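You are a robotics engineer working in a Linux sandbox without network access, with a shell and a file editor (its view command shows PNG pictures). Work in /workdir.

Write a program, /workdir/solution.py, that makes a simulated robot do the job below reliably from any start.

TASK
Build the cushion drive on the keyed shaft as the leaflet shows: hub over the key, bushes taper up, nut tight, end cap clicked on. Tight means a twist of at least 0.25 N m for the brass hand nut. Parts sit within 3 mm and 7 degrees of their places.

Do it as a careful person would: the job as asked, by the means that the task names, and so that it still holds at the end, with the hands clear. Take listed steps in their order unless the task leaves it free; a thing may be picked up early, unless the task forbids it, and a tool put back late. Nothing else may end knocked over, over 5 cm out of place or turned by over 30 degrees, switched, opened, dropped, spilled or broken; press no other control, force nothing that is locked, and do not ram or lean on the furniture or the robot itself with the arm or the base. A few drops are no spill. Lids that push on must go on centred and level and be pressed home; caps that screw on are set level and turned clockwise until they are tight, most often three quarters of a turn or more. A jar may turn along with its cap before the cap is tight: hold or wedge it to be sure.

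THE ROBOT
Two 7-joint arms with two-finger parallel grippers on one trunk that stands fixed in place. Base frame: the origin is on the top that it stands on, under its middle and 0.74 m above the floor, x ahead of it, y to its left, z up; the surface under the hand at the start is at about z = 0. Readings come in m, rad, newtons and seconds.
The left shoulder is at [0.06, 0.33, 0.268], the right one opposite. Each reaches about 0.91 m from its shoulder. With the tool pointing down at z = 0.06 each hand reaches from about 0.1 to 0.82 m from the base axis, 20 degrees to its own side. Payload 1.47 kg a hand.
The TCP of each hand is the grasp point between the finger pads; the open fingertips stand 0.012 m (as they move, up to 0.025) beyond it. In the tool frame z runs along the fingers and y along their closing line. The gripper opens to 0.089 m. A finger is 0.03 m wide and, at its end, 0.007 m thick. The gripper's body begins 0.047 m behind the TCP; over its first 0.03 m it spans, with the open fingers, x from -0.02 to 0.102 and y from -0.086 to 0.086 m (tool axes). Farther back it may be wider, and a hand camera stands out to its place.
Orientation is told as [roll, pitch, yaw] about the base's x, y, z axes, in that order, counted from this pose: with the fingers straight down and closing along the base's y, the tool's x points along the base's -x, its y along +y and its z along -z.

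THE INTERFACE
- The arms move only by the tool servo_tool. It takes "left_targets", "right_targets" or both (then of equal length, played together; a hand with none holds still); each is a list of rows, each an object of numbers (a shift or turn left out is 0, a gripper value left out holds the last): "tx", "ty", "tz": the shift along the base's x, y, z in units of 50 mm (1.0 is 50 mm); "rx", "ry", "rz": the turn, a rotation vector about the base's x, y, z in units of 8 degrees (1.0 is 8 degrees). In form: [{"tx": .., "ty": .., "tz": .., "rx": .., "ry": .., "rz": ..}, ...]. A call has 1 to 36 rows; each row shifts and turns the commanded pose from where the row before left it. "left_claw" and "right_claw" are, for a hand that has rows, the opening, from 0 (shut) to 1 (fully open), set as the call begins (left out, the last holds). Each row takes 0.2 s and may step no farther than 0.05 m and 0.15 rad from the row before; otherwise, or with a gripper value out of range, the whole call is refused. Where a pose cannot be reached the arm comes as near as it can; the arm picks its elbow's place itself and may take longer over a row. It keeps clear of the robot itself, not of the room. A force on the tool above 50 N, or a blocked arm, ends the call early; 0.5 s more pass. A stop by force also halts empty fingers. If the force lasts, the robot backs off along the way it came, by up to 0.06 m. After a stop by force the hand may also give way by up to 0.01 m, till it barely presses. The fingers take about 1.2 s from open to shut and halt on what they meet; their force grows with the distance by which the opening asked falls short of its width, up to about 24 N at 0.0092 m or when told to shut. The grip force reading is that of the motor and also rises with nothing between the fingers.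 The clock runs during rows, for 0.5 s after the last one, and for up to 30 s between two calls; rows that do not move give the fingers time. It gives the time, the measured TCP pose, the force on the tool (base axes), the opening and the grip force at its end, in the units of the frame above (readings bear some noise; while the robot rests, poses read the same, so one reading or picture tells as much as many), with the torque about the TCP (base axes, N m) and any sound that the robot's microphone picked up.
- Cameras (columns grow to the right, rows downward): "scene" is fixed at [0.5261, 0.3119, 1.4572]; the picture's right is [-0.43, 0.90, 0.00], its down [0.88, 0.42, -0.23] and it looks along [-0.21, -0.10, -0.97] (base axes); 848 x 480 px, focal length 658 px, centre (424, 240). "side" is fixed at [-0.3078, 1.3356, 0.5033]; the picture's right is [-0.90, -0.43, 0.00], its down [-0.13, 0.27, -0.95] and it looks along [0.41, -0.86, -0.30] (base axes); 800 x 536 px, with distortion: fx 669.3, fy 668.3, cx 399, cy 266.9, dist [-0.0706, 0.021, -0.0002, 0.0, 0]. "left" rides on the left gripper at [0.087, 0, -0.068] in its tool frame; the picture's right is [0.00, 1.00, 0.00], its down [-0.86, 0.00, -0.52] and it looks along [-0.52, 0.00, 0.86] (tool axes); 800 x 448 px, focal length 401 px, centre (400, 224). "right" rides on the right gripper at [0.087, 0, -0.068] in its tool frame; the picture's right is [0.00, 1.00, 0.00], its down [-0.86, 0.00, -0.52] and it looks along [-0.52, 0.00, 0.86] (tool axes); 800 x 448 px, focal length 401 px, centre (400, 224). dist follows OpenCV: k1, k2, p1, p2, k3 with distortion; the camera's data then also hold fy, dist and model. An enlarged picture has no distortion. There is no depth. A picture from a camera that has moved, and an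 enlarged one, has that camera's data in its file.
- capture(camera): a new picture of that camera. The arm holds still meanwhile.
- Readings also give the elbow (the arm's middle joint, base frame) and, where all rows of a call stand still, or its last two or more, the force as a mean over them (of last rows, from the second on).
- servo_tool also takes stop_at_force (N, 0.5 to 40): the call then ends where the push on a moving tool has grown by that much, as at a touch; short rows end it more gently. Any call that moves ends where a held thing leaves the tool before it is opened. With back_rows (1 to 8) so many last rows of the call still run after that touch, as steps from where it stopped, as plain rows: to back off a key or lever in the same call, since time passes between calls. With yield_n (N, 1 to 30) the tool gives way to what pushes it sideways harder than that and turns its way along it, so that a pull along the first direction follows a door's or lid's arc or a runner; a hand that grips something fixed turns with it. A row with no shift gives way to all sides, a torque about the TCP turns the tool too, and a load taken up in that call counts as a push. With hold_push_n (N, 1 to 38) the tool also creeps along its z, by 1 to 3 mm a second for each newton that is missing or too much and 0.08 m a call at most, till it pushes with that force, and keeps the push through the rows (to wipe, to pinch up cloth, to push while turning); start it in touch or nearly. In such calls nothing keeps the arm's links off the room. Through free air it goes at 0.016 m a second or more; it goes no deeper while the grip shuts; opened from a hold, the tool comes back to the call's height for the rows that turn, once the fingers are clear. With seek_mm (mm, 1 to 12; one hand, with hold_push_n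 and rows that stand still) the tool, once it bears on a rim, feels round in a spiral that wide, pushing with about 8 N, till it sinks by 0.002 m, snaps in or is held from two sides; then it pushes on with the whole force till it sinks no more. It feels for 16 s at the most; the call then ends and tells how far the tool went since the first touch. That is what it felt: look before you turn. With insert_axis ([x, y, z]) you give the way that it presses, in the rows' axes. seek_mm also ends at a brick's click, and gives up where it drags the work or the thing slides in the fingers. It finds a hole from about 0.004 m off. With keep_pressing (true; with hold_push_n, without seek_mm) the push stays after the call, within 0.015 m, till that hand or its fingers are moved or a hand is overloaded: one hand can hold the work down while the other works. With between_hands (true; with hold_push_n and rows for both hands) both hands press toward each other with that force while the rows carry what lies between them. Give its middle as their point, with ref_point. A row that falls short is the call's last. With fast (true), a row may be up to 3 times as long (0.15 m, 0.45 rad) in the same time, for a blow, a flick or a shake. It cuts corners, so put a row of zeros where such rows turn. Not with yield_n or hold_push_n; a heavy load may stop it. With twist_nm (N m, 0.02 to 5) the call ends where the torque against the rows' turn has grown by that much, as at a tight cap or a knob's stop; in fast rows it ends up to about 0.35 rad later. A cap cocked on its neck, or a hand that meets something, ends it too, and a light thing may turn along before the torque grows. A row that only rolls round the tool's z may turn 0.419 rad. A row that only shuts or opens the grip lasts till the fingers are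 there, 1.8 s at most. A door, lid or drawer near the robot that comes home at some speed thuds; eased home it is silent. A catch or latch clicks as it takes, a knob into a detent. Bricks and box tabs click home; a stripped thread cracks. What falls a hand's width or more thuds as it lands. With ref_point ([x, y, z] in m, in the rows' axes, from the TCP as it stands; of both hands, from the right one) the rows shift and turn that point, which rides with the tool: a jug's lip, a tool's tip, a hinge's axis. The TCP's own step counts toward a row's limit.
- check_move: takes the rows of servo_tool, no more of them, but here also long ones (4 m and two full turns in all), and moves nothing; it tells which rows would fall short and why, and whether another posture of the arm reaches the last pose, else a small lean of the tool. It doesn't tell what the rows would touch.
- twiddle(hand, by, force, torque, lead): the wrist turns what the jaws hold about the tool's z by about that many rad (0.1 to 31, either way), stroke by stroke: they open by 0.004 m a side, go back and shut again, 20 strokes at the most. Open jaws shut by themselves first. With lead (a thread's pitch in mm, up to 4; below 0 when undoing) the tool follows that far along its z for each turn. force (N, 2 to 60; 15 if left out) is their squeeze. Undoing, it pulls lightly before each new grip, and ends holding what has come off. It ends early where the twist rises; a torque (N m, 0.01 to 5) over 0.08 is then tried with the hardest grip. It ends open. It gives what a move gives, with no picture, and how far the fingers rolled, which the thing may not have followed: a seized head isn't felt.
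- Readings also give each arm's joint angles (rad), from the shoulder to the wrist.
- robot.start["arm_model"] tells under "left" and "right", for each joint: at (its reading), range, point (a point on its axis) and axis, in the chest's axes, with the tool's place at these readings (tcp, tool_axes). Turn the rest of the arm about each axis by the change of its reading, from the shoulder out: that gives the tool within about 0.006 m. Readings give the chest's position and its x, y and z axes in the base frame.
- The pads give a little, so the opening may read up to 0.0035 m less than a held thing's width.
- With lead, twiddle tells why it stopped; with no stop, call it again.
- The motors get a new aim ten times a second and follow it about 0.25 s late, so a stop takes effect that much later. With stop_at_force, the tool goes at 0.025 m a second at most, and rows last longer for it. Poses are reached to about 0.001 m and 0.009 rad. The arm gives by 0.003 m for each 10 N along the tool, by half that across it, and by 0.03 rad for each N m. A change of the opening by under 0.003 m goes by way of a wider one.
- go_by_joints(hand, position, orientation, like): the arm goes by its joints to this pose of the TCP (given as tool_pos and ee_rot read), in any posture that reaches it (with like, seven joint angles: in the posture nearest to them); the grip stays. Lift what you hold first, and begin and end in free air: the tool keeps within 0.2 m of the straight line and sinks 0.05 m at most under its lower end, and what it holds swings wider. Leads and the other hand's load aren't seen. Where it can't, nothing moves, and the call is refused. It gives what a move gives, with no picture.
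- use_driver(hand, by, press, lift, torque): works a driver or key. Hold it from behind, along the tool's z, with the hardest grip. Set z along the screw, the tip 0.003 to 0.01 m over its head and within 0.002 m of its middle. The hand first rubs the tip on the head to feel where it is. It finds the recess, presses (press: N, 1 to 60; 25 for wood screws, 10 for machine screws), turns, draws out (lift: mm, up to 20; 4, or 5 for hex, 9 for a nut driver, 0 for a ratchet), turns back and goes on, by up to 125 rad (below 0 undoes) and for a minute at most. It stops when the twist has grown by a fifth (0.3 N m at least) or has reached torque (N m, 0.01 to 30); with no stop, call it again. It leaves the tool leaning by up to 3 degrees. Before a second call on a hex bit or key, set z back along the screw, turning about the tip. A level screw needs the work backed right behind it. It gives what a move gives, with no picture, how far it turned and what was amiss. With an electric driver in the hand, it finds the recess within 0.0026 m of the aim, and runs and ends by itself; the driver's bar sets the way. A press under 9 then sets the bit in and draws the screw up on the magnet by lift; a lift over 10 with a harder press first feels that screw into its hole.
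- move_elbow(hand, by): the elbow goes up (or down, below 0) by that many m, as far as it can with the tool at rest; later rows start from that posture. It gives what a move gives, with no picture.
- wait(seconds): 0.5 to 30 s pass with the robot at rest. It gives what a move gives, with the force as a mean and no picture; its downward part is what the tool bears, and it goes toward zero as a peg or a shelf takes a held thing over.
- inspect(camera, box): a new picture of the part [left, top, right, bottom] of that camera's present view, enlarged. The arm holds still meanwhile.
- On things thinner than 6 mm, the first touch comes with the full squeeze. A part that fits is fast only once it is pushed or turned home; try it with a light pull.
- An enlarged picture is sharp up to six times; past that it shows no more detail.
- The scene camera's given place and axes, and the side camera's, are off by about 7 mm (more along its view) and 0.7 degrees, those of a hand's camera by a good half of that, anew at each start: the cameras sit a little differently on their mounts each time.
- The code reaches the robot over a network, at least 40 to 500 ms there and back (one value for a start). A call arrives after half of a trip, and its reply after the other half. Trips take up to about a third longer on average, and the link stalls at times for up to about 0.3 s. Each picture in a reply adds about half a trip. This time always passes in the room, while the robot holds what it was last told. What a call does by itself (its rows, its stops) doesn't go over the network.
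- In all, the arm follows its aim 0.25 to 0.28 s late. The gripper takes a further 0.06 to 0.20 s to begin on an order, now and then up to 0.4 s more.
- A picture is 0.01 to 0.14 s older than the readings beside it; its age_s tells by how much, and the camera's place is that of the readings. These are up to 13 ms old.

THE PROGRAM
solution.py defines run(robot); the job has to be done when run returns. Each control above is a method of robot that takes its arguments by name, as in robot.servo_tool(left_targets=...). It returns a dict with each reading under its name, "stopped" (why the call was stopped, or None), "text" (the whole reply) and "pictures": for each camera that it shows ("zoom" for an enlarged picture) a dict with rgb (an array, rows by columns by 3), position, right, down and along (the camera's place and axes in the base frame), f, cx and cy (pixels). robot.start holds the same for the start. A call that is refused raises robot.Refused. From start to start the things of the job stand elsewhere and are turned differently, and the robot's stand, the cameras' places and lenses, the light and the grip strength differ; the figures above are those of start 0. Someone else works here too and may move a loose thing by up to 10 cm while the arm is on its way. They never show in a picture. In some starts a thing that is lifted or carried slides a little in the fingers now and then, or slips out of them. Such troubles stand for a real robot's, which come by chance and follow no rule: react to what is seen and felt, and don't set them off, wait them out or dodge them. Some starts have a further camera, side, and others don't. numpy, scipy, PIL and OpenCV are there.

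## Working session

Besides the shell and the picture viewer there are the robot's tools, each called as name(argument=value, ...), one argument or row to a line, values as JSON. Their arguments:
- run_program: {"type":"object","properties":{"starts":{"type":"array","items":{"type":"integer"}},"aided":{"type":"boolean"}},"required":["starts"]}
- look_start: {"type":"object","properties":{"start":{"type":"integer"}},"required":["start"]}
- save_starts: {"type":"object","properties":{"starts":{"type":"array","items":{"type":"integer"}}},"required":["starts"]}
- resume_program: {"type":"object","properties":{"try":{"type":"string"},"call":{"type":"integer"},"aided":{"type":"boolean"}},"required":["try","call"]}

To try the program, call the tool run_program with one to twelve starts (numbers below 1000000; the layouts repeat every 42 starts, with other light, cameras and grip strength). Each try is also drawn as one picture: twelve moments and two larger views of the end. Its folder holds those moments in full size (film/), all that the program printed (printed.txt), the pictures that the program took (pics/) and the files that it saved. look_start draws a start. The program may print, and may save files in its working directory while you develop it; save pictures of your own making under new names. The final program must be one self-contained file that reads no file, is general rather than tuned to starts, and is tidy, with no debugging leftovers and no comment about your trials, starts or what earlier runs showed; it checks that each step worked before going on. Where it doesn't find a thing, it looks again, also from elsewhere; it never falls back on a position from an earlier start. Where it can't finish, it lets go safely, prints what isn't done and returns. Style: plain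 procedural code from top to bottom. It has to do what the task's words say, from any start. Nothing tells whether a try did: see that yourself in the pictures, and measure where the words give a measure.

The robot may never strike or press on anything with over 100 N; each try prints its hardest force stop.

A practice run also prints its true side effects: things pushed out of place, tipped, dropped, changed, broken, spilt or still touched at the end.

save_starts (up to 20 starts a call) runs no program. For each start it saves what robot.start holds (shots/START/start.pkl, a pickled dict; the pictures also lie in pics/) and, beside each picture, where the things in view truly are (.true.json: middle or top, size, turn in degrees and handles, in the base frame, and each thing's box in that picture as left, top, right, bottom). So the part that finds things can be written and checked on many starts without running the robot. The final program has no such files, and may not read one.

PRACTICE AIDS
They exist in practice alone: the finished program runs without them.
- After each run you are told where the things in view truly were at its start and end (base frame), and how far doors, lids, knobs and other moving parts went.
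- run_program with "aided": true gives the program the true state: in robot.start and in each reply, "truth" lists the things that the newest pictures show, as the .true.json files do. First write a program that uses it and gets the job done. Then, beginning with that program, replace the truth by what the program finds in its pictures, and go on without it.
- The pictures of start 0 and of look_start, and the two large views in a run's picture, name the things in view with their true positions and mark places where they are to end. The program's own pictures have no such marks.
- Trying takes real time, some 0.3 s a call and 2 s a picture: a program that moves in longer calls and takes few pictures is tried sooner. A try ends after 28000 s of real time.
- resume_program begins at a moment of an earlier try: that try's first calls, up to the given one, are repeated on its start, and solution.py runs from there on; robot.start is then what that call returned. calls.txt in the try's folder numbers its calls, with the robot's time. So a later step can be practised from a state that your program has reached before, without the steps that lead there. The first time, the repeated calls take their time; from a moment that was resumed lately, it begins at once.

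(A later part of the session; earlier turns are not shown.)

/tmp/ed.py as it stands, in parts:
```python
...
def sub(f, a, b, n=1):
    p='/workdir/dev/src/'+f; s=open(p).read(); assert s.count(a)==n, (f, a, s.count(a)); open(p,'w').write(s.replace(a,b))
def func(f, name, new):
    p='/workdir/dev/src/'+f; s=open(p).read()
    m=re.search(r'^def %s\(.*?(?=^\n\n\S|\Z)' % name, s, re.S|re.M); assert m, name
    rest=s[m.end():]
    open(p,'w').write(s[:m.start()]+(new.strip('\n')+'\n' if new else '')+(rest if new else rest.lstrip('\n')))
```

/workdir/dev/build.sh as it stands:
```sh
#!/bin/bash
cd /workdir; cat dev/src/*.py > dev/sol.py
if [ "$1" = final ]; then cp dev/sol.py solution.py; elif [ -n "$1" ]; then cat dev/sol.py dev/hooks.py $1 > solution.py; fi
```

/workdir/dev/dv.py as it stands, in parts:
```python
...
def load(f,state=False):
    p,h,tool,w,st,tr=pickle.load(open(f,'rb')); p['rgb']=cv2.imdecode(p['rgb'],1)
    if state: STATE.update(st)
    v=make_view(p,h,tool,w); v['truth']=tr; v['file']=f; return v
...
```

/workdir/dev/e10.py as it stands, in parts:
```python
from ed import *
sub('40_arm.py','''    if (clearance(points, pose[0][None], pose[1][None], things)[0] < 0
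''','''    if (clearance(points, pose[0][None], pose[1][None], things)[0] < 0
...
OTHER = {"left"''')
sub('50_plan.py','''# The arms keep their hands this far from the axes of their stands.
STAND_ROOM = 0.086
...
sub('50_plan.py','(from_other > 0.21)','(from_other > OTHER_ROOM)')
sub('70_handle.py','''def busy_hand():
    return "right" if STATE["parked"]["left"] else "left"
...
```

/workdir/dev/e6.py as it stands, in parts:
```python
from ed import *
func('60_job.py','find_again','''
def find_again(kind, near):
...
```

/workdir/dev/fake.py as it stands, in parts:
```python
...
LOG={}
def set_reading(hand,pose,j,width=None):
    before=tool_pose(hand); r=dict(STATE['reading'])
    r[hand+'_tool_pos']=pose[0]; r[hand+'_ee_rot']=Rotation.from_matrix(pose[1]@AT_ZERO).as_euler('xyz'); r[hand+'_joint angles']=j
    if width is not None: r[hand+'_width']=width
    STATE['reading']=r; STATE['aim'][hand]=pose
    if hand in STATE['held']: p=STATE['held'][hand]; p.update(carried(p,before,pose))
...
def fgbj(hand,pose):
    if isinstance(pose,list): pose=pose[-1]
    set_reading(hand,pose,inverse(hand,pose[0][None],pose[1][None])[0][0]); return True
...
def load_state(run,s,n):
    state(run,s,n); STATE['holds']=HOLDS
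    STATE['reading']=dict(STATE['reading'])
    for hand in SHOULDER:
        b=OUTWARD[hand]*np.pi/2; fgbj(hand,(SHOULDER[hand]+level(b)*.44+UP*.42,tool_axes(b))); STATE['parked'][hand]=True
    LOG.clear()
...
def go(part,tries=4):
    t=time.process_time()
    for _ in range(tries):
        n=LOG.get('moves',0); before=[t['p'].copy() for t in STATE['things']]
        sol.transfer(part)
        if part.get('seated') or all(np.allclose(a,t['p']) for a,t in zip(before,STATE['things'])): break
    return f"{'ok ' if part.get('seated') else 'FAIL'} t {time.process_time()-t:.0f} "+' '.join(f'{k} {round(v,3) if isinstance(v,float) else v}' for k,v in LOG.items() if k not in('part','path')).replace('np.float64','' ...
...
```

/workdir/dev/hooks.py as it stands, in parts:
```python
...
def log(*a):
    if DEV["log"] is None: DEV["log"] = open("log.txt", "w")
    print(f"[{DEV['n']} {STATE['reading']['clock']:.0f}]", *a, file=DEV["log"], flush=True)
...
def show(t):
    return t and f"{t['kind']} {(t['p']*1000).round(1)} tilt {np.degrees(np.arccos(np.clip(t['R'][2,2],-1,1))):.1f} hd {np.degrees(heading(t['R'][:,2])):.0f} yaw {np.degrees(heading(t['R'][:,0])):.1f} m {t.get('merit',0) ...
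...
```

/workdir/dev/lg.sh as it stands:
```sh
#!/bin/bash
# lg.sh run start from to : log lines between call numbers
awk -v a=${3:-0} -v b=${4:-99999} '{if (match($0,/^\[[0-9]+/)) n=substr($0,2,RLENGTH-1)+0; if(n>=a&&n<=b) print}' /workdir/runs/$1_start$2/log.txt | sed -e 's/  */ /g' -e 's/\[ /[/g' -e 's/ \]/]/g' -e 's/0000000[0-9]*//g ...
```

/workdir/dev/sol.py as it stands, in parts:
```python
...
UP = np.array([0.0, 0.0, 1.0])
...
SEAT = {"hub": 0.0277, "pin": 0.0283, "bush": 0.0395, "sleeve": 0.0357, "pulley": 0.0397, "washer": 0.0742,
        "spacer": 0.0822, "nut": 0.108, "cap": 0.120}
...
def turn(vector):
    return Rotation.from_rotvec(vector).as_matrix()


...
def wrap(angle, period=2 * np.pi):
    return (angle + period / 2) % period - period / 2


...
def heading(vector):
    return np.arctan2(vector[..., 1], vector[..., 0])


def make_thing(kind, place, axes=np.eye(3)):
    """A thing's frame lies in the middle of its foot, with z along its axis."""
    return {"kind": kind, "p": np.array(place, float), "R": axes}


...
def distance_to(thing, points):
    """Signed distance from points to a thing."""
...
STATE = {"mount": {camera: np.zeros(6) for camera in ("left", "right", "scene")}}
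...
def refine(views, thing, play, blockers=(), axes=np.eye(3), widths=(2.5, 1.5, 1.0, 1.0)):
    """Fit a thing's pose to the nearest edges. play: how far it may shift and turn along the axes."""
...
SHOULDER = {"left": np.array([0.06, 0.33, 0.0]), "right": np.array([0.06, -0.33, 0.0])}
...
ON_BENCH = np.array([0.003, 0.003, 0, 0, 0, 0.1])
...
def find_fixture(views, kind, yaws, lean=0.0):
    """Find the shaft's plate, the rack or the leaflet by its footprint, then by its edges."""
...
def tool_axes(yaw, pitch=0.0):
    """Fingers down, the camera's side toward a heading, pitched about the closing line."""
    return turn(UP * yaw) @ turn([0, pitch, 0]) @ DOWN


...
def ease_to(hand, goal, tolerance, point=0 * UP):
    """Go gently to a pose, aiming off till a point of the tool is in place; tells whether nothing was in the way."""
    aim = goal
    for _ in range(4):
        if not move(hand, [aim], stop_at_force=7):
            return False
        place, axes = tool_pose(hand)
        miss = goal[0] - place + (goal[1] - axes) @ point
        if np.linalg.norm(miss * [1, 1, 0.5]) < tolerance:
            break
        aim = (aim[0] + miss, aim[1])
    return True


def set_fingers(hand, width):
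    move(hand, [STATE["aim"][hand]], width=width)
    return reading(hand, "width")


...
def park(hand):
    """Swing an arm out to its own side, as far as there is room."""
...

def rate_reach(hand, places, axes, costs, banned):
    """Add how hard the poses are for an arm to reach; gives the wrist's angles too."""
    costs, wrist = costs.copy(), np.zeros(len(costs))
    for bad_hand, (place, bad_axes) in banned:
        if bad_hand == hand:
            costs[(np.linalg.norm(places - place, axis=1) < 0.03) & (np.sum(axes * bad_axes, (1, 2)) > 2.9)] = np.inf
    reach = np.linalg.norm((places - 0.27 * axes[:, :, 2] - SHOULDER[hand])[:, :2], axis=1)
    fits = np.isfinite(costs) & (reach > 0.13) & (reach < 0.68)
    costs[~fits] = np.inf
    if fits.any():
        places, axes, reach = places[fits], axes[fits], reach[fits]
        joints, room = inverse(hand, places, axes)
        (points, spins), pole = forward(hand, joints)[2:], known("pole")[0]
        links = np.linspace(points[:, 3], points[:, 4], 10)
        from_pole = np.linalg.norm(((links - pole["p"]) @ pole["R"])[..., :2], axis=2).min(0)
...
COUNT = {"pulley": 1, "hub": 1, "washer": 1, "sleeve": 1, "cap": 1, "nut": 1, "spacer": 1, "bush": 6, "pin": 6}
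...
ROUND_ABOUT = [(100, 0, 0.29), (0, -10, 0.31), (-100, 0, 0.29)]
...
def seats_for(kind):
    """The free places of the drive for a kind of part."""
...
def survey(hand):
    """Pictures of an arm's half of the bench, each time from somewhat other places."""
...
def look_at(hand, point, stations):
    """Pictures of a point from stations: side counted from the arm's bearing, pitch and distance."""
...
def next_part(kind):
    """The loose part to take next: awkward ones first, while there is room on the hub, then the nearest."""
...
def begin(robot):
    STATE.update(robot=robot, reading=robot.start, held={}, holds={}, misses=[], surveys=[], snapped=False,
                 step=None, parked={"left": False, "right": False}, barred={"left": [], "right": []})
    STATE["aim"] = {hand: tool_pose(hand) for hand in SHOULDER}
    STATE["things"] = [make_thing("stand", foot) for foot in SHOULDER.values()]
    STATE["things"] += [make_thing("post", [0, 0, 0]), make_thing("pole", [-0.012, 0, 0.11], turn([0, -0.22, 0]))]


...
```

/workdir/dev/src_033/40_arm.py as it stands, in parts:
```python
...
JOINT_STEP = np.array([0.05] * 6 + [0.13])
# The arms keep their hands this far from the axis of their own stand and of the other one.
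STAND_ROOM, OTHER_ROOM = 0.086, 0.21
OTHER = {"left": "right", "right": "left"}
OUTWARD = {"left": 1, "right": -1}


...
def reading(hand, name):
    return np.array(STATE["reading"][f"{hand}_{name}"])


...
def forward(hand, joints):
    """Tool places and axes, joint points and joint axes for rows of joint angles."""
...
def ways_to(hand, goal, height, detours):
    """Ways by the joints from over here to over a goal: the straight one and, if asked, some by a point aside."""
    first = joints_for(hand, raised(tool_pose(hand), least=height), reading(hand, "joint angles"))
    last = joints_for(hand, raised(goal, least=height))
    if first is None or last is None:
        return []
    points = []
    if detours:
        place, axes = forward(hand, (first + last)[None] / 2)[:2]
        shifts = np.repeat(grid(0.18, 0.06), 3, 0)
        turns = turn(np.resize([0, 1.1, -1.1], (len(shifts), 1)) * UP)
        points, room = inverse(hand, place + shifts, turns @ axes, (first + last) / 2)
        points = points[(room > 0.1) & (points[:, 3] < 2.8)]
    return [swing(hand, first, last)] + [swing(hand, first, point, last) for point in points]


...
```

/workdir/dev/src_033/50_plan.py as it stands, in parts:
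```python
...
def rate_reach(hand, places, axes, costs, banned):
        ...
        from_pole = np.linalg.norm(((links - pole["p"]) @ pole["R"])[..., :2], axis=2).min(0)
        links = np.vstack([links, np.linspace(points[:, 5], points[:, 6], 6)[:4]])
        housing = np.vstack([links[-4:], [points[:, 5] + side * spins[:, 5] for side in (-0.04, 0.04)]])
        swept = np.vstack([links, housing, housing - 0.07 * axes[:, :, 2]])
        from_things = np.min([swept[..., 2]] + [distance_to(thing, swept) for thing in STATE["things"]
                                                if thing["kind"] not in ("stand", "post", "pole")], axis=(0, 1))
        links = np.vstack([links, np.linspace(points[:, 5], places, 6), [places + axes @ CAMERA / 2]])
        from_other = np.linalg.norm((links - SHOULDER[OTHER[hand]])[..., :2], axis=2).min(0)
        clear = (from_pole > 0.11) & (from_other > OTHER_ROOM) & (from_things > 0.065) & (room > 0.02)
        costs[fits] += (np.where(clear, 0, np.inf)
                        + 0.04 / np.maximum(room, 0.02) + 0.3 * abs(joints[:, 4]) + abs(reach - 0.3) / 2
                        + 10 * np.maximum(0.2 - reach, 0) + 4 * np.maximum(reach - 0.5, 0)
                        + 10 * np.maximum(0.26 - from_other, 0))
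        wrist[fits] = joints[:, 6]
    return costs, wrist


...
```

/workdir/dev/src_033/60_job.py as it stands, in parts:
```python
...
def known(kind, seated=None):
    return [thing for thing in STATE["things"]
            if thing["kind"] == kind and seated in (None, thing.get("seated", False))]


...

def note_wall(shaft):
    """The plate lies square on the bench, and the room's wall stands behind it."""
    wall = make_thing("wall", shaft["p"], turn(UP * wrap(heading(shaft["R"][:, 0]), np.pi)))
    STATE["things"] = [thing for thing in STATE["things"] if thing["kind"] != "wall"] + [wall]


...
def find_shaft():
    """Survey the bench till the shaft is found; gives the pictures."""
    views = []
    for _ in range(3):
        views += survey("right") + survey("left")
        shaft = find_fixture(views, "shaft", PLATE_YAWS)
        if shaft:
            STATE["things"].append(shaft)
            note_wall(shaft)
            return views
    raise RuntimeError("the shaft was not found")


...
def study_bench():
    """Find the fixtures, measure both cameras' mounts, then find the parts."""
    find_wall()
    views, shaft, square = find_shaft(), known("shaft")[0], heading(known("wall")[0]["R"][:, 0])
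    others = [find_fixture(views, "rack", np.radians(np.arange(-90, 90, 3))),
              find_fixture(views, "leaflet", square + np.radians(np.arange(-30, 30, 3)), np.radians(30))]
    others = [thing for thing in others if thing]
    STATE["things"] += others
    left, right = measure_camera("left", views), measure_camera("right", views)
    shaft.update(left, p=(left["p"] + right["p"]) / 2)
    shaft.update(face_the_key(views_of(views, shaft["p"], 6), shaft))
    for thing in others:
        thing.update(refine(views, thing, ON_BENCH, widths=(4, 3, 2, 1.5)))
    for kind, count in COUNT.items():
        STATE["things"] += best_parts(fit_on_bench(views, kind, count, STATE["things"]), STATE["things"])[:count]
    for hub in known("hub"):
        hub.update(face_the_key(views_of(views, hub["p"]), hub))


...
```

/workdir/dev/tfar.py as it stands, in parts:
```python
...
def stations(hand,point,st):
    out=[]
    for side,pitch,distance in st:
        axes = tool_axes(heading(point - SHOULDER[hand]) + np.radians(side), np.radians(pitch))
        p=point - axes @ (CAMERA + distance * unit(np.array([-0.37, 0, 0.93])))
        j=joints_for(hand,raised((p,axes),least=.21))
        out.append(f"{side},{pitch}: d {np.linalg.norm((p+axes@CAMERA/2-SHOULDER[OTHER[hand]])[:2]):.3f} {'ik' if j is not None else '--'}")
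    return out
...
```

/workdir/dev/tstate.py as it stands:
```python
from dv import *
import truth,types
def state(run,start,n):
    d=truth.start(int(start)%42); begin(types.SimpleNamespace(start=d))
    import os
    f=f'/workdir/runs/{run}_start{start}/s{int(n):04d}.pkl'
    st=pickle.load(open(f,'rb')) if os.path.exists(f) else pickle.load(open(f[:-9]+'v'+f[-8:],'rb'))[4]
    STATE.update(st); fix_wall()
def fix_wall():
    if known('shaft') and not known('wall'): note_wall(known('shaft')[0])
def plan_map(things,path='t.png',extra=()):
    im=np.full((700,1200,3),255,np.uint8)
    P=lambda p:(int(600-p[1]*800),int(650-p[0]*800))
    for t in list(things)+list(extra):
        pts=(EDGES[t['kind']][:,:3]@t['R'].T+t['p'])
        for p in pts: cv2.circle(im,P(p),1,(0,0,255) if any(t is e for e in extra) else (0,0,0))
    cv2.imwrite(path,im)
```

```bash
cd /workdir/dev; cat > e1.py <<'E'
from ed import *
sub('40_arm.py','''STAND_ROOM, OTHER_ROOM = 0.086, 0.21
''','''STAND_ROOM, OTHER_ROOM = 0.086, 0.21
# The elbow's housing reaches this far along its axis either way, and its ends keep this far from the wall.
ELBOW_ENDS, ELBOW_ROOM = np.array([-0.08, 0.08]), 0.035
''')
func('40_arm.py','swing','''
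def elbow_room(points, spins):
    """For rows of joint points and axes: the distance of the elbow's housing from the wall."""
    ends = points[:, 3] + ELBOW_ENDS[:, None, None] * spins[:, 3]
    return np.min([np.ones(ends.shape[:2])] + [distance_to(wall, ends) for wall in known("wall")], axis=(0, 1))


def swing(hand, *stations):
    """The tool's places and axes, and the arm's joints, on the straight way through sets of joint angles."""
    legs = [np.linspace(first, last, 2 + int((abs(last - first) / JOINT_STEP).max()))[1:]
            for first, last in zip(stations, stations[1:])]
    return forward(hand, np.vstack([stations[0], *legs]))
''')
sub('40_arm.py','''    return [swing(hand, first, last)] + [swing(hand, first, point, last) for point in points]
''','''    ways = [swing(hand, first, last)] + [swing(hand, first, point, last) for point in points]
    least = min(ELBOW_ROOM, elbow_room(*forward(hand, reading(hand, "joint angles")[None])[2:])[0] - 0.003)
    return [way[:2] for way in ways if elbow_room(*way[2:]).min() > least]
''')
sub('50_plan.py','''        clear = (from_pole > 0.11) & (from_other > OTHER_ROOM) & (from_things > 0.065) & (room > 0.02)
''','''        clear = ((from_pole > 0.11) & (from_other > OTHER_ROOM) & (from_things > 0.065) & (room > 0.02)
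                 & (elbow_room(points, spins) > ELBOW_ROOM))
''')
func('60_job.py','note_wall','''
def note(fixture):
    """Keep a fixture's newest pose, if it was found."""
    if fixture:
        STATE["things"] = [thing for thing in STATE["things"] if thing["kind"] != fixture["kind"]] + [fixture]


def note_wall(shaft):
    """The plate lies square on the bench, and the room's wall stands behind it."""
    note(make_thing("wall", shaft["p"], turn(UP * wrap(heading(shaft["R"][:, 0]), np.pi))))
''')
sub('60_job.py','''            STATE["things"].append(shaft)
            note_wall(shaft)''','''            note(shaft)
            note_wall(shaft)''')
sub('60_job.py','''    others = [find_fixture(views, "rack", np.radians(np.arange(-90, 90, 3))),
              find_fixture(views, "leaflet", square + np.radians(np.arange(-30, 30, 3)), np.radians(30))]
    others = [thing for thing in others if thing]
    STATE["things"] += others
''','''    leaflet = "leaflet", square + np.radians(np.arange(-30, 30, 3)), np.radians(30)
    note(find_fixture(views, *leaflet))
''')
sub('60_job.py','''    for thing in others:
        thing.update(refine(views, thing, ON_BENCH, widths=(4, 3, 2, 1.5)))
''','''    note(find_fixture(views, *leaflet))
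    note(find_fixture(views, "rack", np.radians(np.arange(-90, 90, 3))))
''')
sub('60_job.py','"""Find the fixtures, measure both cameras\' mounts, then find the parts."""','"""Find the shaft and the leaflet, measure both cameras\' mounts, then find all things exactly."""')
E
python3 e1.py; ./build.sh; cat > t4.py <<'E'
from tstate import *
import re
for d in sorted(glob.glob('/workdir/runs/03[1-4]_start*'))[int(sys.argv[1])::2]:
    L=open(d+'/log.txt').read(); m=re.search(r'\[(\d+) \d+\] <study_bench',L)
    if not m: continue
    n=int(m[1]); run,s=d.split('/')[-1].split('_start'); state(run,s,n)
    views=[load(f) for f in sorted(glob.glob(d+'/v*.pkl')) if int(f[-8:-4])<=n]
    views=[v for v in views if v['hand']!='scene' and int(v['file'][-8:-4])>6]
    t=time.process_time(); sq=heading(known('wall')[0]['R'][:,0])
    r=find_fixture(views,'rack',np.radians(np.arange(-90,90,3))); t1=time.process_time()
    l=find_fixture(views,'leaflet',sq+np.radians(np.arange(-30,30,3)),np.radians(30)); t2=time.process_time()
    f=lambda t:t and f"{(t['p'][:2]*1000).round(1)} {np.degrees(heading(t['R'][:,1]))-90:.1f} m {t['merit']:.1f}"
    print(s,int(s)%42,'rack',f(known('rack')[0]),'->',f(r),'| leaf',f(known('leaflet')[0]),'->',f(l),f'{t1-t:.0f}s {t2-t1:.0f}s',flush=True)
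E
(python3 t4.py 0 > o0.txt &  python3 t4.py 1 > o1.txt; wait); cat o0.txt o1.txt
```

```text
169 1 rack [410.5 250.5] -0.0 m 2.6 -> [410.5 250.5] -0.0 m 7.4 | leaf [544.3  28.7] 3.0 m 1.4 -> [543.7  37. ] 3.0 m 3.2 3s 2s
180 12 rack [408.9 350.5] 0.1 m 2.7 -> [408.9 350.5] 0.1 m 8.0 | leaf [539.9 125.7] -2.2 m 1.5 -> [539.9 125.7] -2.2 m 3.6 3s 1s
189 21 rack [360.  400.3] -0.0 m 2.6 -> [360.  400.3] -0.0 m 8.4 | leaf [514.  197.9] 1.9 m 2.2 -> [514.  197.9] 1.9 m 3.9 3s 1s
202 34 rack [410.3 350.9] 0.0 m 3.6 -> [410.3 350.9] 0.0 m 8.8 | leaf [562.8 241.7] 2.6 m 1.6 -> [562.8 241.7] 2.6 m 3.2 3s 1s
173 5 rack [360.4 200.3] 0.0 m 3.4 -> [360.4 200.3] 0.0 m 7.6 | leaf [501.7  58.4] -3.3 m 2.1 -> [500.2  62.8] -2.7 m 3.8 3s 1s
203 35 rack [409.4 250.1] 0.0 m 3.8 -> [409.4 250.1] 0.0 m 7.9 | leaf [566.3 -57.3] -0.4 m 1.6 -> [563.  -57.6] -1.4 m 2.9 3s 2s
172 4 rack [410.  -50.3] 0.1 m 3.8 -> [410.  -50.3] 0.1 m 9.3 | leaf [ 544.7 -249.3] 3.3 m 1.9 -> [ 544.7 -249.3] 3.3 m 4.0 3s 2s
176 8 rack [409.3 454.1] -0.0 m 1.6 -> [409.3 451.3] -0.0 m 9.8 | leaf [543.3 208.8] -3.2 m 1.5 -> [543.3 208.8] -3.2 m 4.2 3s 2s
184 16 rack [408.9 450.1] 0.1 m 2.4 -> [408.9 450.1] 0.1 m 10.1 | leaf [562.4 307.3] 2.9 m 1.4 -> [562.3 307.3] 2.9 m 4.4 3s 2s
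236 26 rack [410.5 -50.2] -0.0 m 2.7 -> [410.5 -50.2] -0.0 m 8.2 | leaf [ 546.9 -337.6] -1.8 m 1.8 -> [ 546.9 -337.6] -1.8 m 3.9 3s 1s
178 10 rack [254.2  42.6] 45.0 m 3.7 -> [254.2  42.6] 45.0 m 9.7 | leaf [481.2   9.1] 42.1 m 1.7 -> [481.2   9.1] 42.1 m 4.0 3s 1s
185 17 rack [409.7 250.9] -0.0 m 3.2 -> [409.7 250.9] -0.0 m 8.2 | leaf [558.4  27.9] 0.5 m 1.0 -> [548.7  21.3] 1.6 m 2.8 3s 1s
191 23 rack [410.2 150.1] 0.0 m 2.5 -> [410.2 150.1] 0.0 m 7.3 | leaf [518.3 -57.6] -0.7 m 1.6 -> [518.3 -57.6] -0.7 m 3.7 3s 2s
175 7 rack [410.  150.1] 0.0 m 2.1 -> [410.  150.1] 0.0 m 7.6 | leaf [549.9  53.7] -2.2 m 1.7 -> [549.9  53.7] -2.2 m 3.1 3s 2s
183 15 rack [409.8 249.8] 0.0 m 1.7 -> [409.8 249.8] 0.0 m 8.0 | leaf [544.2  79.5] -3.0 m 1.2 -> [544.2  79.5] -3.0 m 2.9 3s 2s
196 28 rack [359.4 200.1] 0.0 m 2.8 -> [359.4 200.1] 0.0 m 8.3 | leaf [495.6  73.6] 1.7 m 1.9 -> [495.6  73.6] 1.7 m 3.6 3s 1s
171 3 rack [410.3 350.1] 0.0 m 3.5 -> [410.3 350.1] 0.0 m 8.4 | leaf [557.5 180.4] 2.3 m 1.4 -> [557.5 180.4] 2.3 m 2.5 3s 1s
190 22 rack [409.4 149.7] 0.1 m 2.7 -> [409.4 149.7] 0.1 m 7.1 | leaf [546.8 -77.7] -3.2 m 1.2 -> [546.8 -77.7] -3.2 m 3.1 3s 1s
199 31 rack [410.7 151.6] -0.1 m 2.5 -> [410.7 151.6] -0.1 m 6.8 | leaf [ 549.2 -121. ] 3.3 m 1.1 -> [ 549.1 -121. ] 3.3 m 2.5 3s 1s
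205 37 rack [409.3 250.3] 0.1 m 3.1 -> [409.3 250.3] 0.1 m 7.0 | leaf [553.   42.6] -2.9 m 1.5 -> [553.   42.6] -2.9 m 3.0 3s 2s
174 6 rack [410.1 201. ] 0.0 m 2.6 -> [410.1 201. ] 0.0 m 6.9 | leaf [546.7  83. ] 0.9 m 1.4 -> [546.7  83. ] 0.9 m 3.0 3s 1s
181 13 rack [349.8 300.8] 0.3 m 1.8 -> [359.9 300.9] 0.0 m 9.6 | leaf [507.9 186.9] 4.3 m 1.4 -> [507.9 186.9] 4.3 m 4.8 3s 2s
192 24 rack [410.7 450.5] -0.1 m 3.7 -> [410.7 450.5] -0.1 m 9.2 | leaf [559.1 244.8] -1.9 m 1.8 -> [559.1 244.8] -1.9 m 3.3 3s 1s
177 9 rack [411.2 200. ] 0.0 m 3.0 -> [411.2 200. ] 0.0 m 7.6 | leaf [561.4  -6.6] -3.2 m 1.5 -> [561.4  -6.6] -3.2 m 3.0 3s 2s
182 14 rack [409.8 250.6] 0.0 m 1.8 -> [409.8 250.6] 0.0 m 7.4 | leaf [547.4   8.2] 1.9 m 1.1 -> [547.4   8.2] 1.9 m 2.6 3s 1s
186 18 rack [409.5 249.6] 0.1 m 3.7 -> [409.5 249.6] 0.1 m 8.1 | leaf [543.1  81.2] -3.1 m 1.2 -> [543.1  81.2] -3.1 m 2.5 3s 2s
206 38 rack [401.1 245.8] 0.6 m 1.5 -> [411.5 250.7] -0.0 m 7.2 | leaf [541.7  88.7] -0.1 m 1.1 -> [541.3  97.9] -0.0 m 2.7 3s 1s
```

```bash
cd /workdir/dev; cat > e2.py <<'E'
from ed import *
sub('50_plan.py','''def rate_reach(hand, places, axes, costs, banned):
    """Add how hard the poses are for an arm to reach; gives the wrist's angles too."""
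    costs, wrist = costs.copy(), np.zeros(len(costs))
    for bad_hand, (place, bad_axes) in banned:
        if bad_hand == hand:
            costs[(np.linalg.norm(places - place, axis=1) < 0.03) & (np.sum(axes * bad_axes, (1, 2)) > 2.9)] = np.inf
''','''def alike(places, axes, pose):
    """Which of these poses of the tool are much the same as another one."""
    return (np.linalg.norm(places - pose[0], axis=1) < 0.03) & (np.sum(axes * pose[1], (1, 2)) > 2.9)


def rate_reach(hand, places, axes, costs, banned):
    """Add how hard the poses are for an arm to reach, and their failed grasps; gives the wrist's angles too."""
    costs, wrist = costs + sum(1.5 * alike(places, axes, pose) for pose in STATE["failed"]), np.zeros(len(costs))
    for bad_hand, pose in banned:
        if bad_hand == hand:
            costs[alike(places, axes, pose)] = np.inf
''')
sub('70_handle.py','''            return True
    set_fingers(hand, plan["opening"])
''','''            return True
    STATE["failed"].append(pick)
    set_fingers(hand, plan["opening"])
''')
sub('70_handle.py','''    STATE.update(robot=robot, reading=robot.start, held={}, holds={}, misses=[], surveys=[], snapped=False,
                 step=None, parked''','''    STATE.update(robot=robot, reading=robot.start, held={}, holds={}, misses=[], failed=[], surveys=[], snapped=False,
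                 step=None, parked''')
E
python3 e2.py; ./build.sh; python3 lint.py sol.py x | tail -5; cat > t5.py <<'E'
from fake import *
_ff=sol.move
def gbj(hand,way):
    j0=reading(hand,'joint angles'); fgbj(hand,way); LOG['elb']=min(LOG.get('elb',1),float(elbow_room(*swing(hand,j0,reading(hand,'joint angles'))[2:]).min())); return True
sol.go_by_joints=gbj
load_state('034','178',65)
fgbj('left',(np.array([.3,.33,.42]),tool_axes(0)))
for kind in SEAT:
    for _ in range(COUNT[kind]):
        part=sol.next_part(kind); p0=show(part); LOG.clear(); r=go(part); print(p0[:40],r,flush=True)
        if not part.get('seated'): part.update(seats_for(kind)[0])
print([sol.park(h) for h in SHOULDER])
E
python3 t5.py
```

```text
unused ['distance_table', 'fixed_edges', 'run']
long [] 1929 lines
hub [140.  56.  -0.] tilt 0.0 hd -59 yaw ok  t 3 n 1 tway 0.9 elb 0.671 gap ((0.0055), 'shaft', 0.01) arm 0.075 len 0.361 over 0.043
pin [191.6 -87.7  -0. ] tilt 0.0 hd -45  ok  t 2 n 1 tway 0.5 gap ((0.0045), 'hub', 0.2) arm 0.074 elb 0.849 len 0.283
pin [ 421.2 -281.7    0. ] tilt 0.0 hd 1 ok  t 2 n 1 tway 0.5 gap ((0.0045), 'hub', 0.2) arm 0.075 elb 0.74 len 0.289
pin [-77.4  53.8  -0. ] tilt 0.0 hd 5 ya ok  t 6 n 1 tway 2.0 gap ((0.0042), 'pole', 0.15) arm 0.075 elb 0.671 len 0.89
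pin [ 5.9 92.2  0. ] tilt 0.0 hd -157 ya ok  t 3 n 1 tway 0.8 gap ((0.0045), 'hub', 0.2) arm 0.074 elb 0.091 len 0.646
pin [ 531.1 -132.7    0. ] tilt 0.0 hd 1 ok  t 2 n 1 tway 0.6 gap ((0.0045), 'hub', 0.2) arm 0.075 elb 0.2 len 0.23
pin [ 476.9 -195.5   -0. ] tilt 0.0 hd 1 ok  t 1 n 1 tway 0.6 gap ((0.0078), 'pin', 0.2) arm 0.079 elb 0.69 len 0.274
bush [ 185.7 -150.3   -0. ] tilt 0.0 hd  ok  t 3 n 1 tway 0.6 gap ((0.004), 'pin', 0.2) arm 0.074 elb 0.203 len 0.209
bush [ 459.7 -143.6    0. ] tilt 0.0 hd  ok  t 3 n 1 tway 0.8 gap ((0.004), 'pin', 0.2) arm 0.075 elb 0.667 len 0.124
bush [ 508.1 -357.4   -0. ] tilt 0.0 hd  ok  t 2 n 1 tway 0.6 gap ((0.004), 'pin', 0.2) arm 0.075 elb 0.667 len 0.242
bush [ 615.5 -320.5   -0. ] tilt 0.0 hd  ok  t 2 n 1 tway 0.7 gap ((0.0049), 'pin', 0.01) arm 0.075 elb 0.598 len 0.547
bush [ 599.2 -192.3    0. ] tilt 0.0 hd  ok  t 2 n 1 tway 0.6 gap ((0.0049), 'pin', 0.01) arm 0.078 elb 0.593 len 0.329
bush [ 677.2 -277.3    0. ] tilt 0.0 hd  ok  t 2 n 1 tway 0.6 gap ((0.003), 'bush', 0.2) arm 0.078 elb 0.552 len 0.6
sleeve [-36.8 160.   -0. ] tilt 0.0 hd - ok  t 9 n 1 tway 2.9 gap ((0.003), 'bush', 0.2) arm 0.075 elb 0.667 len 0.751 over 0.051
pulley [ 254.8 -374.8   -0. ] tilt 0.0 h ok  t 6 n 1 tway 0.7 gap ((0.0028), 'pin', 0.01) arm 0.075 elb 0.202 len 0.29 over 0.045
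washer [ 587.9 -483.8   -0. ] tilt 0.0 h ok  t 2 n 1 tway 0.6 gap ((0.004), 'pulley', 0.01) arm 0.074 elb 0.619 len 0.469 over 0.054
spacer [ 465.9 -515.7   -0. ] tilt 0.0 h ok  t 2 n 1 tway 0.7 gap ((0.0048), 'washer', 0.01) arm 0.075 elb 0.665 len 0.43 over 0.049
nut [ 440. -429.    0.] tilt 0.0 hd 124  ok  t 2 n 1 tway 0.6 gap ((0.0063), 'spacer', 0.2) arm 0.075 elb 0.692 len 0.328 over 0.049
cap [236.7 -79.1   0. ] tilt 0.0 hd -60  ok  t 3 n 1 tway 0.5 elb 0.841 gap ((0.0042), 'nut', 0.01) arm 0.075 len 0.171 over 0.042
[True, True]
```

```bash
cd /workdir/dev; cat > t6.py <<'E'
from fake import *
load_state('034','178',132)
set_reading('left',(np.array([.3,.33,.42]),tool_axes(0)),np.array([0.737,-0.824,-0.361,2.082,-0.272,1.84,0.41]))
part=sol.next_part('pin'); LOG.clear(); print(show(part)); print(go(part))
load_state('034','178',424)
for j in ([0.737,-0.824,-0.361,2.082,-0.272,1.84,0.41],[0,-.73,0,2.1,0,1.77,0]):
    load_state('034','178',424)
    set_reading('left',(np.array([.3,.33,.42]),tool_axes(0)),np.array(j))
    part=sol.next_part('sleeve'); LOG.clear(); print(show(part)); print(go(part))
    load_state('034','178',424)
    set_reading('left',(np.array([.3,.33,.42]),tool_axes(0)),np.array(j)); LOG['part']=None
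    print(len(sol.look_at('left',part['p']*0+[-.032,.152,.02],ROUND_ABOUT)), len(sol.survey('left')))
E
python3 t6.py; ./build.sh /workdir/dev/p_none.py; cp -r src src_037
```

```text
pin [-77.4  53.8  -0. ] tilt 0.0 hd 5 yaw -0.0 m 0.51
ok  t 7 n 1 tway 2.8 gap ((0.0012), 'pole', 0.2) arm 0.052 len 0.956
sleeve [-32.2 152.1   0. ] tilt 0.0 hd -111 yaw 0.0 m 0.74
ok  t 13 n 1 tway 5.0 gap ((0.0018), 'pin', 0.2) arm 0.055 len 0.599 over 0.047
0 5
sleeve [-32.2 152.1   0. ] tilt 0.0 hd -111 yaw 0.0 m 0.74
ok  t 7 n 1 tway 1.0 gap ((0.0027), 'pin', 0.2) arm 0.075 len 0.759 over 0.051
0 5
```

```bash
cd /workdir/dev; W=200 ./lg.sh 034 178 138 186 | cut -c1-200; echo; W=200 ./lg.sh 034 178 402 421 | cut -c1-200
```

```text
[138 323] move left [-0.123 0.094 0.21] ok err [-0.7 0.2 1.4] [4. -1. 6.] F [-0.5 0. -0.3] w 0.0886 
[139 324] move left [-0.123 0.094 0.093] ok err [-2.2 -0.1 2.] [1. -1. 1.] F [0.7 -0.1 -1.1] w 0.0255 {'width': 0.026} 
[141 325] look left
[141 325] <inspect_part 0.2s> True pin [-77.7 53.9 -0.] tilt 0.0 hd 19 yaw -0.0 m 0.40 moved [-0.3 0.1 0.] None
[143 327] move left [-0.099 0.073 0.055] ok err [-1.6 0.3 0.2] [3. 1. 1.] F [0.4 -0.1 -0.3] w 0.0255 {'speed': 0.1} 
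[144 329] move left [-0.09 0.064 0.039] ok err [-1.6 1. 0.8] [1. 2. -1.] F [0. -0.2 0.7] w 0.0255 {'saf': 7} 
[145 330] move left [-0.088 0.063 0.038] ok err [-2.3 0.7 0.4] [1. 2. -1.] F [0.5 -0.7 0.4] w 0.0255 {'saf': 7} 
[146 331] move left [-0.088 0.063 0.038] ok err [-1.4 1.2 0.6] [1. 2. -1.] F [-0.3 -0.1 -0.5] w 0.0119 {'width': 0} 
[147 333] move left [-0.109 0.081 0.082] ok err [-1.6 0.4 0.1] [2. 2. -1.] F [-0.5 0.7 -1.] w 0.0119 {'speed': 0.1} 
[147 333] <plan_put 0.2s> lean 40 seat [0.2894 -0.1471 0.0283]
[149 346] move left [0.274 -0.143 0.095] ok err [-1.3 -1. 2.5] [4. -0. 1.] F [-0.5 0.5 0.2] w 0.0119 {'speed': 0.15} 
[151 347] look left
[151 347] <measure_held 0.2s> True shift(tool) [-0.24 -0.13 0.] turn [-0. 0. 0.5] pin [288.7 -147.2 57.] tilt 0.5 hd -99 yaw 26.1 m 0.38 None
[151 347] <measure_seat 0.1s> moved [0.32 0.7 0.]
[152 349] move left [0.274 -0.142 0.078] ok err [-0.7 -0.3 0.7] [-2. 3. 2.] F [0.1 -0.8 0.1] w 0.0119 {'saf': 7} 
[153 350] move left [0.275 -0.142 0.078] ok err [-0.2 0.2 0.1] [-1. 2. 3.] F [-0.3 -0.1 -0.9] w 0.0119 {'saf': 7} 
[154 351] move left [0.274 -0.142 0.078] ok err [-0.7 0.1 0.4] [-1. 2. 3.] F [0.1 0.3 -1.] w 0.0119 {'saf': 7} 
[155 352] move left [0.275 -0.142 0.078] ok err [-1.3 -0.1 0.6] [-1. 2. 3.] F [-0.1 -0.5 -0.5] w 0.0119 {'saf': 7} 
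[156 353] servo_tool stopped: stopped in row 1 (left hand): the force on the tool changed by as much as was asked []
[156 353] move left [0.275 -0.142 0.064] SHORT err [-1.4 0. 9.4] [-1. 2. 1.] F [-0.8 -0.3 -0.7] w 0.0119 {'saf': 8} 
[157 371] servo_tool stopped: [('the left tool went since the first touch', [0.0001, -0.0004, -0.0003])]
[157 371] move left [0.274 -0.142 0.073] ok err [0.4 -0.6 -6.3] [1. -4. 28.] F [-3. 2.6 8.6] w 0.0119 {'hold_push_n': 10, 'seek_mm': 2, 'insert_axis': [0, 0, -1]} 
[157 371] <insert 0.0s> True off seat [0. -0.2 -0.5]
[158 373] move left [0.274 -0.143 0.067] ok err [-0.3 1.4 -1.8] [1. -2. -17.] F [0.4 -0.8 -0.1] w 0.0316 {'width': np.float64(0.032)} 
[159 374] move left [0.274 -0.143 0.142] ok err [-0.9 1.8 -2.5] [4. 2. -19.] F [0.5 -0.1 0.7] w 0.0316 {'speed': 0.1} 
[161 376] look left
[161 376] <check_seated 0.2s> True pin [289.6 -146.1 28.3] tilt 0.0 hd -150 yaw -0.6 m 0.39 None
[161 376] CHECKPOINT pin
[161 376] <choose_plan 0.4s> pin left cost 1.01 open 0.026 lean 0 pick [0.0059 0.0922 0.0451] to drive
[162 378] move left [0.273 -0.141 0.27] ok err [-2.1 2.7 -2.9] [-3. 3. -20.] F [-0.3 0.5 0.2] w 0.0316 
[163 384] gbj left [0.006 0.092 0.27] ok err [0.2 -0.1 0.1] [3. -3. -3.] F [-0.5 0.1 0.2] w 0.0316 
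[164 385] move left [0.006 0.092 0.115] ok err [0.1 -0.1 -1.7] [-3. -0. 6.] F [-0.5 -0.5 0.2] w 0.0259 {'width': 0.026} 
[166 386] look left
[166 386] <inspect_part 0.2s> True pin [6.1 92.4 -0.] tilt 0.0 hd 101 yaw -0.0 m 0.62 moved [0.2 0.2 -0.] None
[168 389] move left [0.006 0.092 0.065] ok err [-0.1 -0.3 -1.2] [-3. -0. 7.] F [0.6 -0.7 0.4] w 0.0259 {'speed': 0.1} 
[169 390] move left [0.006 0.092 0.045] ok err [-0.2 -0.3 -1.7] [-4. 1. 6.] F [1.1 -0.7 0.2] w 0.0259 {'saf': 7} 
[170 392] move left [0.006 0.092 0.045] ok err [-0.2 -0.3 -1.6] [-5. -1. 6.] F [0. 0. 0.1] w 0.012 {'width': 0} 
[171 393] move left [0.006 0.092 0.097] ok err [0.1 -0.2 -0.5] [-5. -1. 6.] F [-0.2 0.8 0.1] w 0.012 {'speed': 0.1} 
[171 393] <plan_put 0.2s> lean 0 seat [0.2776 -0.1863 0.0283]
[172 402] move left [0.277 -0.187 0.099] ok err [-0.4 -0.7 -0.5] [-3. 3. 0.] F [-0.6 0. -0.5] w 0.012 {'speed': 0.15} 
[174 403] look left
[174 403] <measure_held 0.2s> True shift(tool) [0.21 -0.42 0.] turn [-0. -0. 0.] pin [276.9 -186.2 54.8] tilt 0.2 hd 45 yaw -2.5 m 0.38 None
[174 403] <measure_seat 0.1s> moved [-0.49 -0.05 0.]
[175 405] move left [0.277 -0.187 0.083] ok err [-0.9 -1.4 -1.5] [-3. 3. 0.] F [0.3 0.1 -0.5] w 0.012 {'saf': 7} 
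[176 406] move left [0.278 -0.186 0.084] ok err [-0.3 -1. -0.8] [-3. 3. 0.] F [1.3 0. -1.] w 0.012 {'saf': 7} 
[177 407] move left [0.277 -0.186 0.084] ok err [-1. -0.7 -0.2] [-3. 3. 0.] F [0.1 1.1 0.3] w 0.012 {'saf': 7} 
[178 408] move left [0.278 -0.186 0.083] ok err [-1.2 -1.2 -0.7] [-3. 3. 0.] F [0.1 -0.1 -0.5] w 0.012 {'saf': 7} 
[179 410] servo_tool stopped: stopped in row 1 (left hand): the force on the tool changed by as much as was asked []
[179 410] move left [0.278 -0.186 0.07] SHORT err [-0.6 -1.1 2.5] [-3. 3. 0.] F [-0.6 0.4 0.7] w 0.012 {'saf': 8} 
[179 410] <insert 0.0s> True off seat [0.4 -0.4 0.2]
[180 411] move left [0.278 -0.187 0.072] ok err [0. 0.1 -0.1] [0. 0. 0.] F [0.3 0.2 0.2] w 0.0319 {'width': np.float64(0.032)} 
[181 413] move left [0.278 -0.187 0.147] ok err [0.8 1.5 -0.1] [0. 0. 0.] F [0.1 -0.1 -0.4] w 0.0319 {'speed': 0.1} 
[183 414] look left
[183 414] <check_seated 0.2s> True pin [277.3 -186.7 28.3] tilt 0.0 hd 42 yaw 0.3 m 0.60 None
[183 414] CHECKPOINT pin
[183 414] <choose_plan 0.2s> pin right cost 0.76 open 0.026 lean 0 pick [0.5311 -0.1327 0.0451] to drive
[184 417] move left [0.278 -0.186 0.21] ok err [0.4 2.2 -0.4] [0. 0. -0.] F [-0.5 0.7 -0.5] w 0.0319 
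[185 425] move left [0.3 0.33 0.42] ok err [-1.1 1.2 -0.4] [-5. 0. 4.] F [-0.2 0.3 -0.1] w 0.0319 
[186 427] move left [0.3 0.33 0.42] ok err [-0.8 1.1 -0.5] [-5. 2. 4.] F [0.8 0.3 0.6] w 0.0889 {'width': 0.089} 

[402 797] look right
[402 797] <check_seated 0.3s> True bush [278.8 -187.8 39.5] tilt 0.0 hd 132 yaw 0.3 m 0.74 None
[402 797] CHECKPOINT sleeve
[402 797] <choose_plan 3.2s> sleeve left cost 1.91 open 0.056 lean 10 pick [-0.0389 0.1565 0.0503] to drive
[403 806] move right [0.277 -0.189 0.21] ok err [-1. -0.1 -2.3] [-0. 0. -0.] F [0.1 -0.2 0.] w 0.0279 
[404 810] gbj right [0.06 -0.77 0.42] ok err [-0.5 -0.4 0.3] [2. -4. -2.] F [-0.5 -0.3 0.4] w 0.0279 
[405 811] move right [0.06 -0.77 0.42] ok err [0.7 0.2 0.] [-0. 4. 0.] F [0.2 -0.3 -0.2] w 0.089 {'width': 0.089} 
[407 822] move left [-0.045 0.146 0.35] ok err [0.9 0.9 -0.5] [2. 1. 3.] F [-0.4 -0.1 0.5] w 0.0891 
[408 824] move left [-0.045 0.146 0.119] ok err [0.6 -0.8 4.1] [10. 0. 6.] F [0. 0.4 0.1] w 0.0557 {'width': 0.056} 
[410 825] look left
[410 825] <inspect_part 0.4s> True sleeve [-36.9 160. -0.] tilt 0.0 hd -103 yaw -0.0 m 0.55 moved [-0.1 -0.1 -0.] None
[412 828] move left [-0.041 0.153 0.07] ok err [0.3 -0.6 1.2] [9. 1. 4.] F [-0.3 0.2 0.2] w 0.0557 {'speed': 0.1} 
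[413 829] move left [-0.039 0.156 0.05] ok err [0.3 0. 0.9] [7. 2. 4.] F [0.3 -0.3 -0.2] w 0.0557 {'saf': 7} 
[414 832] move left [-0.039 0.156 0.05] ok err [0.4 0.1 0.9] [7. 2. 4.] F [-0.7 0.3 0.8] w 0.0418 {'width': 0} 
[415 833] move left [-0.042 0.15 0.102] ok err [1.1 -0.1 2.] [7. 2. 4.] F [0.1 -0.2 -0.1] w 0.0388 {'speed': 0.1} 
[415 833] <plan_put 0.1s> lean 10 seat [0.3179 -0.1769 0.0357]
[416 836] servo_tool stopped: stopped in row 1 (left hand): the held thing left the tool []
[416 836] move left [0.315 -0.175 0.194] SHORT err [-356. 325.3 -90.] [5. 1. 1580.] F [0. 0.9 -0.6] w 0.0 {'speed': 0.15} 
[417 837] move left [-0.041 0.15 0.104] ok err [0. 0. 0.] [0. 0. 0.] F [0.6 0.5 -0.1] w 0.0612 {'width': np.float64(0.062)} 
[418 839] move left [-0.041 0.15 0.179] ok err [0.6 -1.2 0.] [-3. 2. -0.] F [-0.6 -0.7 0.] w 0.0612 {'speed': 0.1} 
[419 841] move left [-0.041 0.149 0.29] ok err [2.8 0.5 0.7] [2. -1. 0.] F [1.1 0.5 0.6] w 0.0612 
[420 844] gbj left [-0.021 0.147 0.29] ok err [-0.2 0.3 -0.4] [1. 2. 2.] F [0.6 0. -0.3] w 0.0612 
[421 845] move left [-0.021 0.147 0.221] ok err [0.3 -0.1 0.9] [3. 1. -0.] F [-0.4 -0.9 -0.4] w 0.0888 {'width': 0.089} 
```

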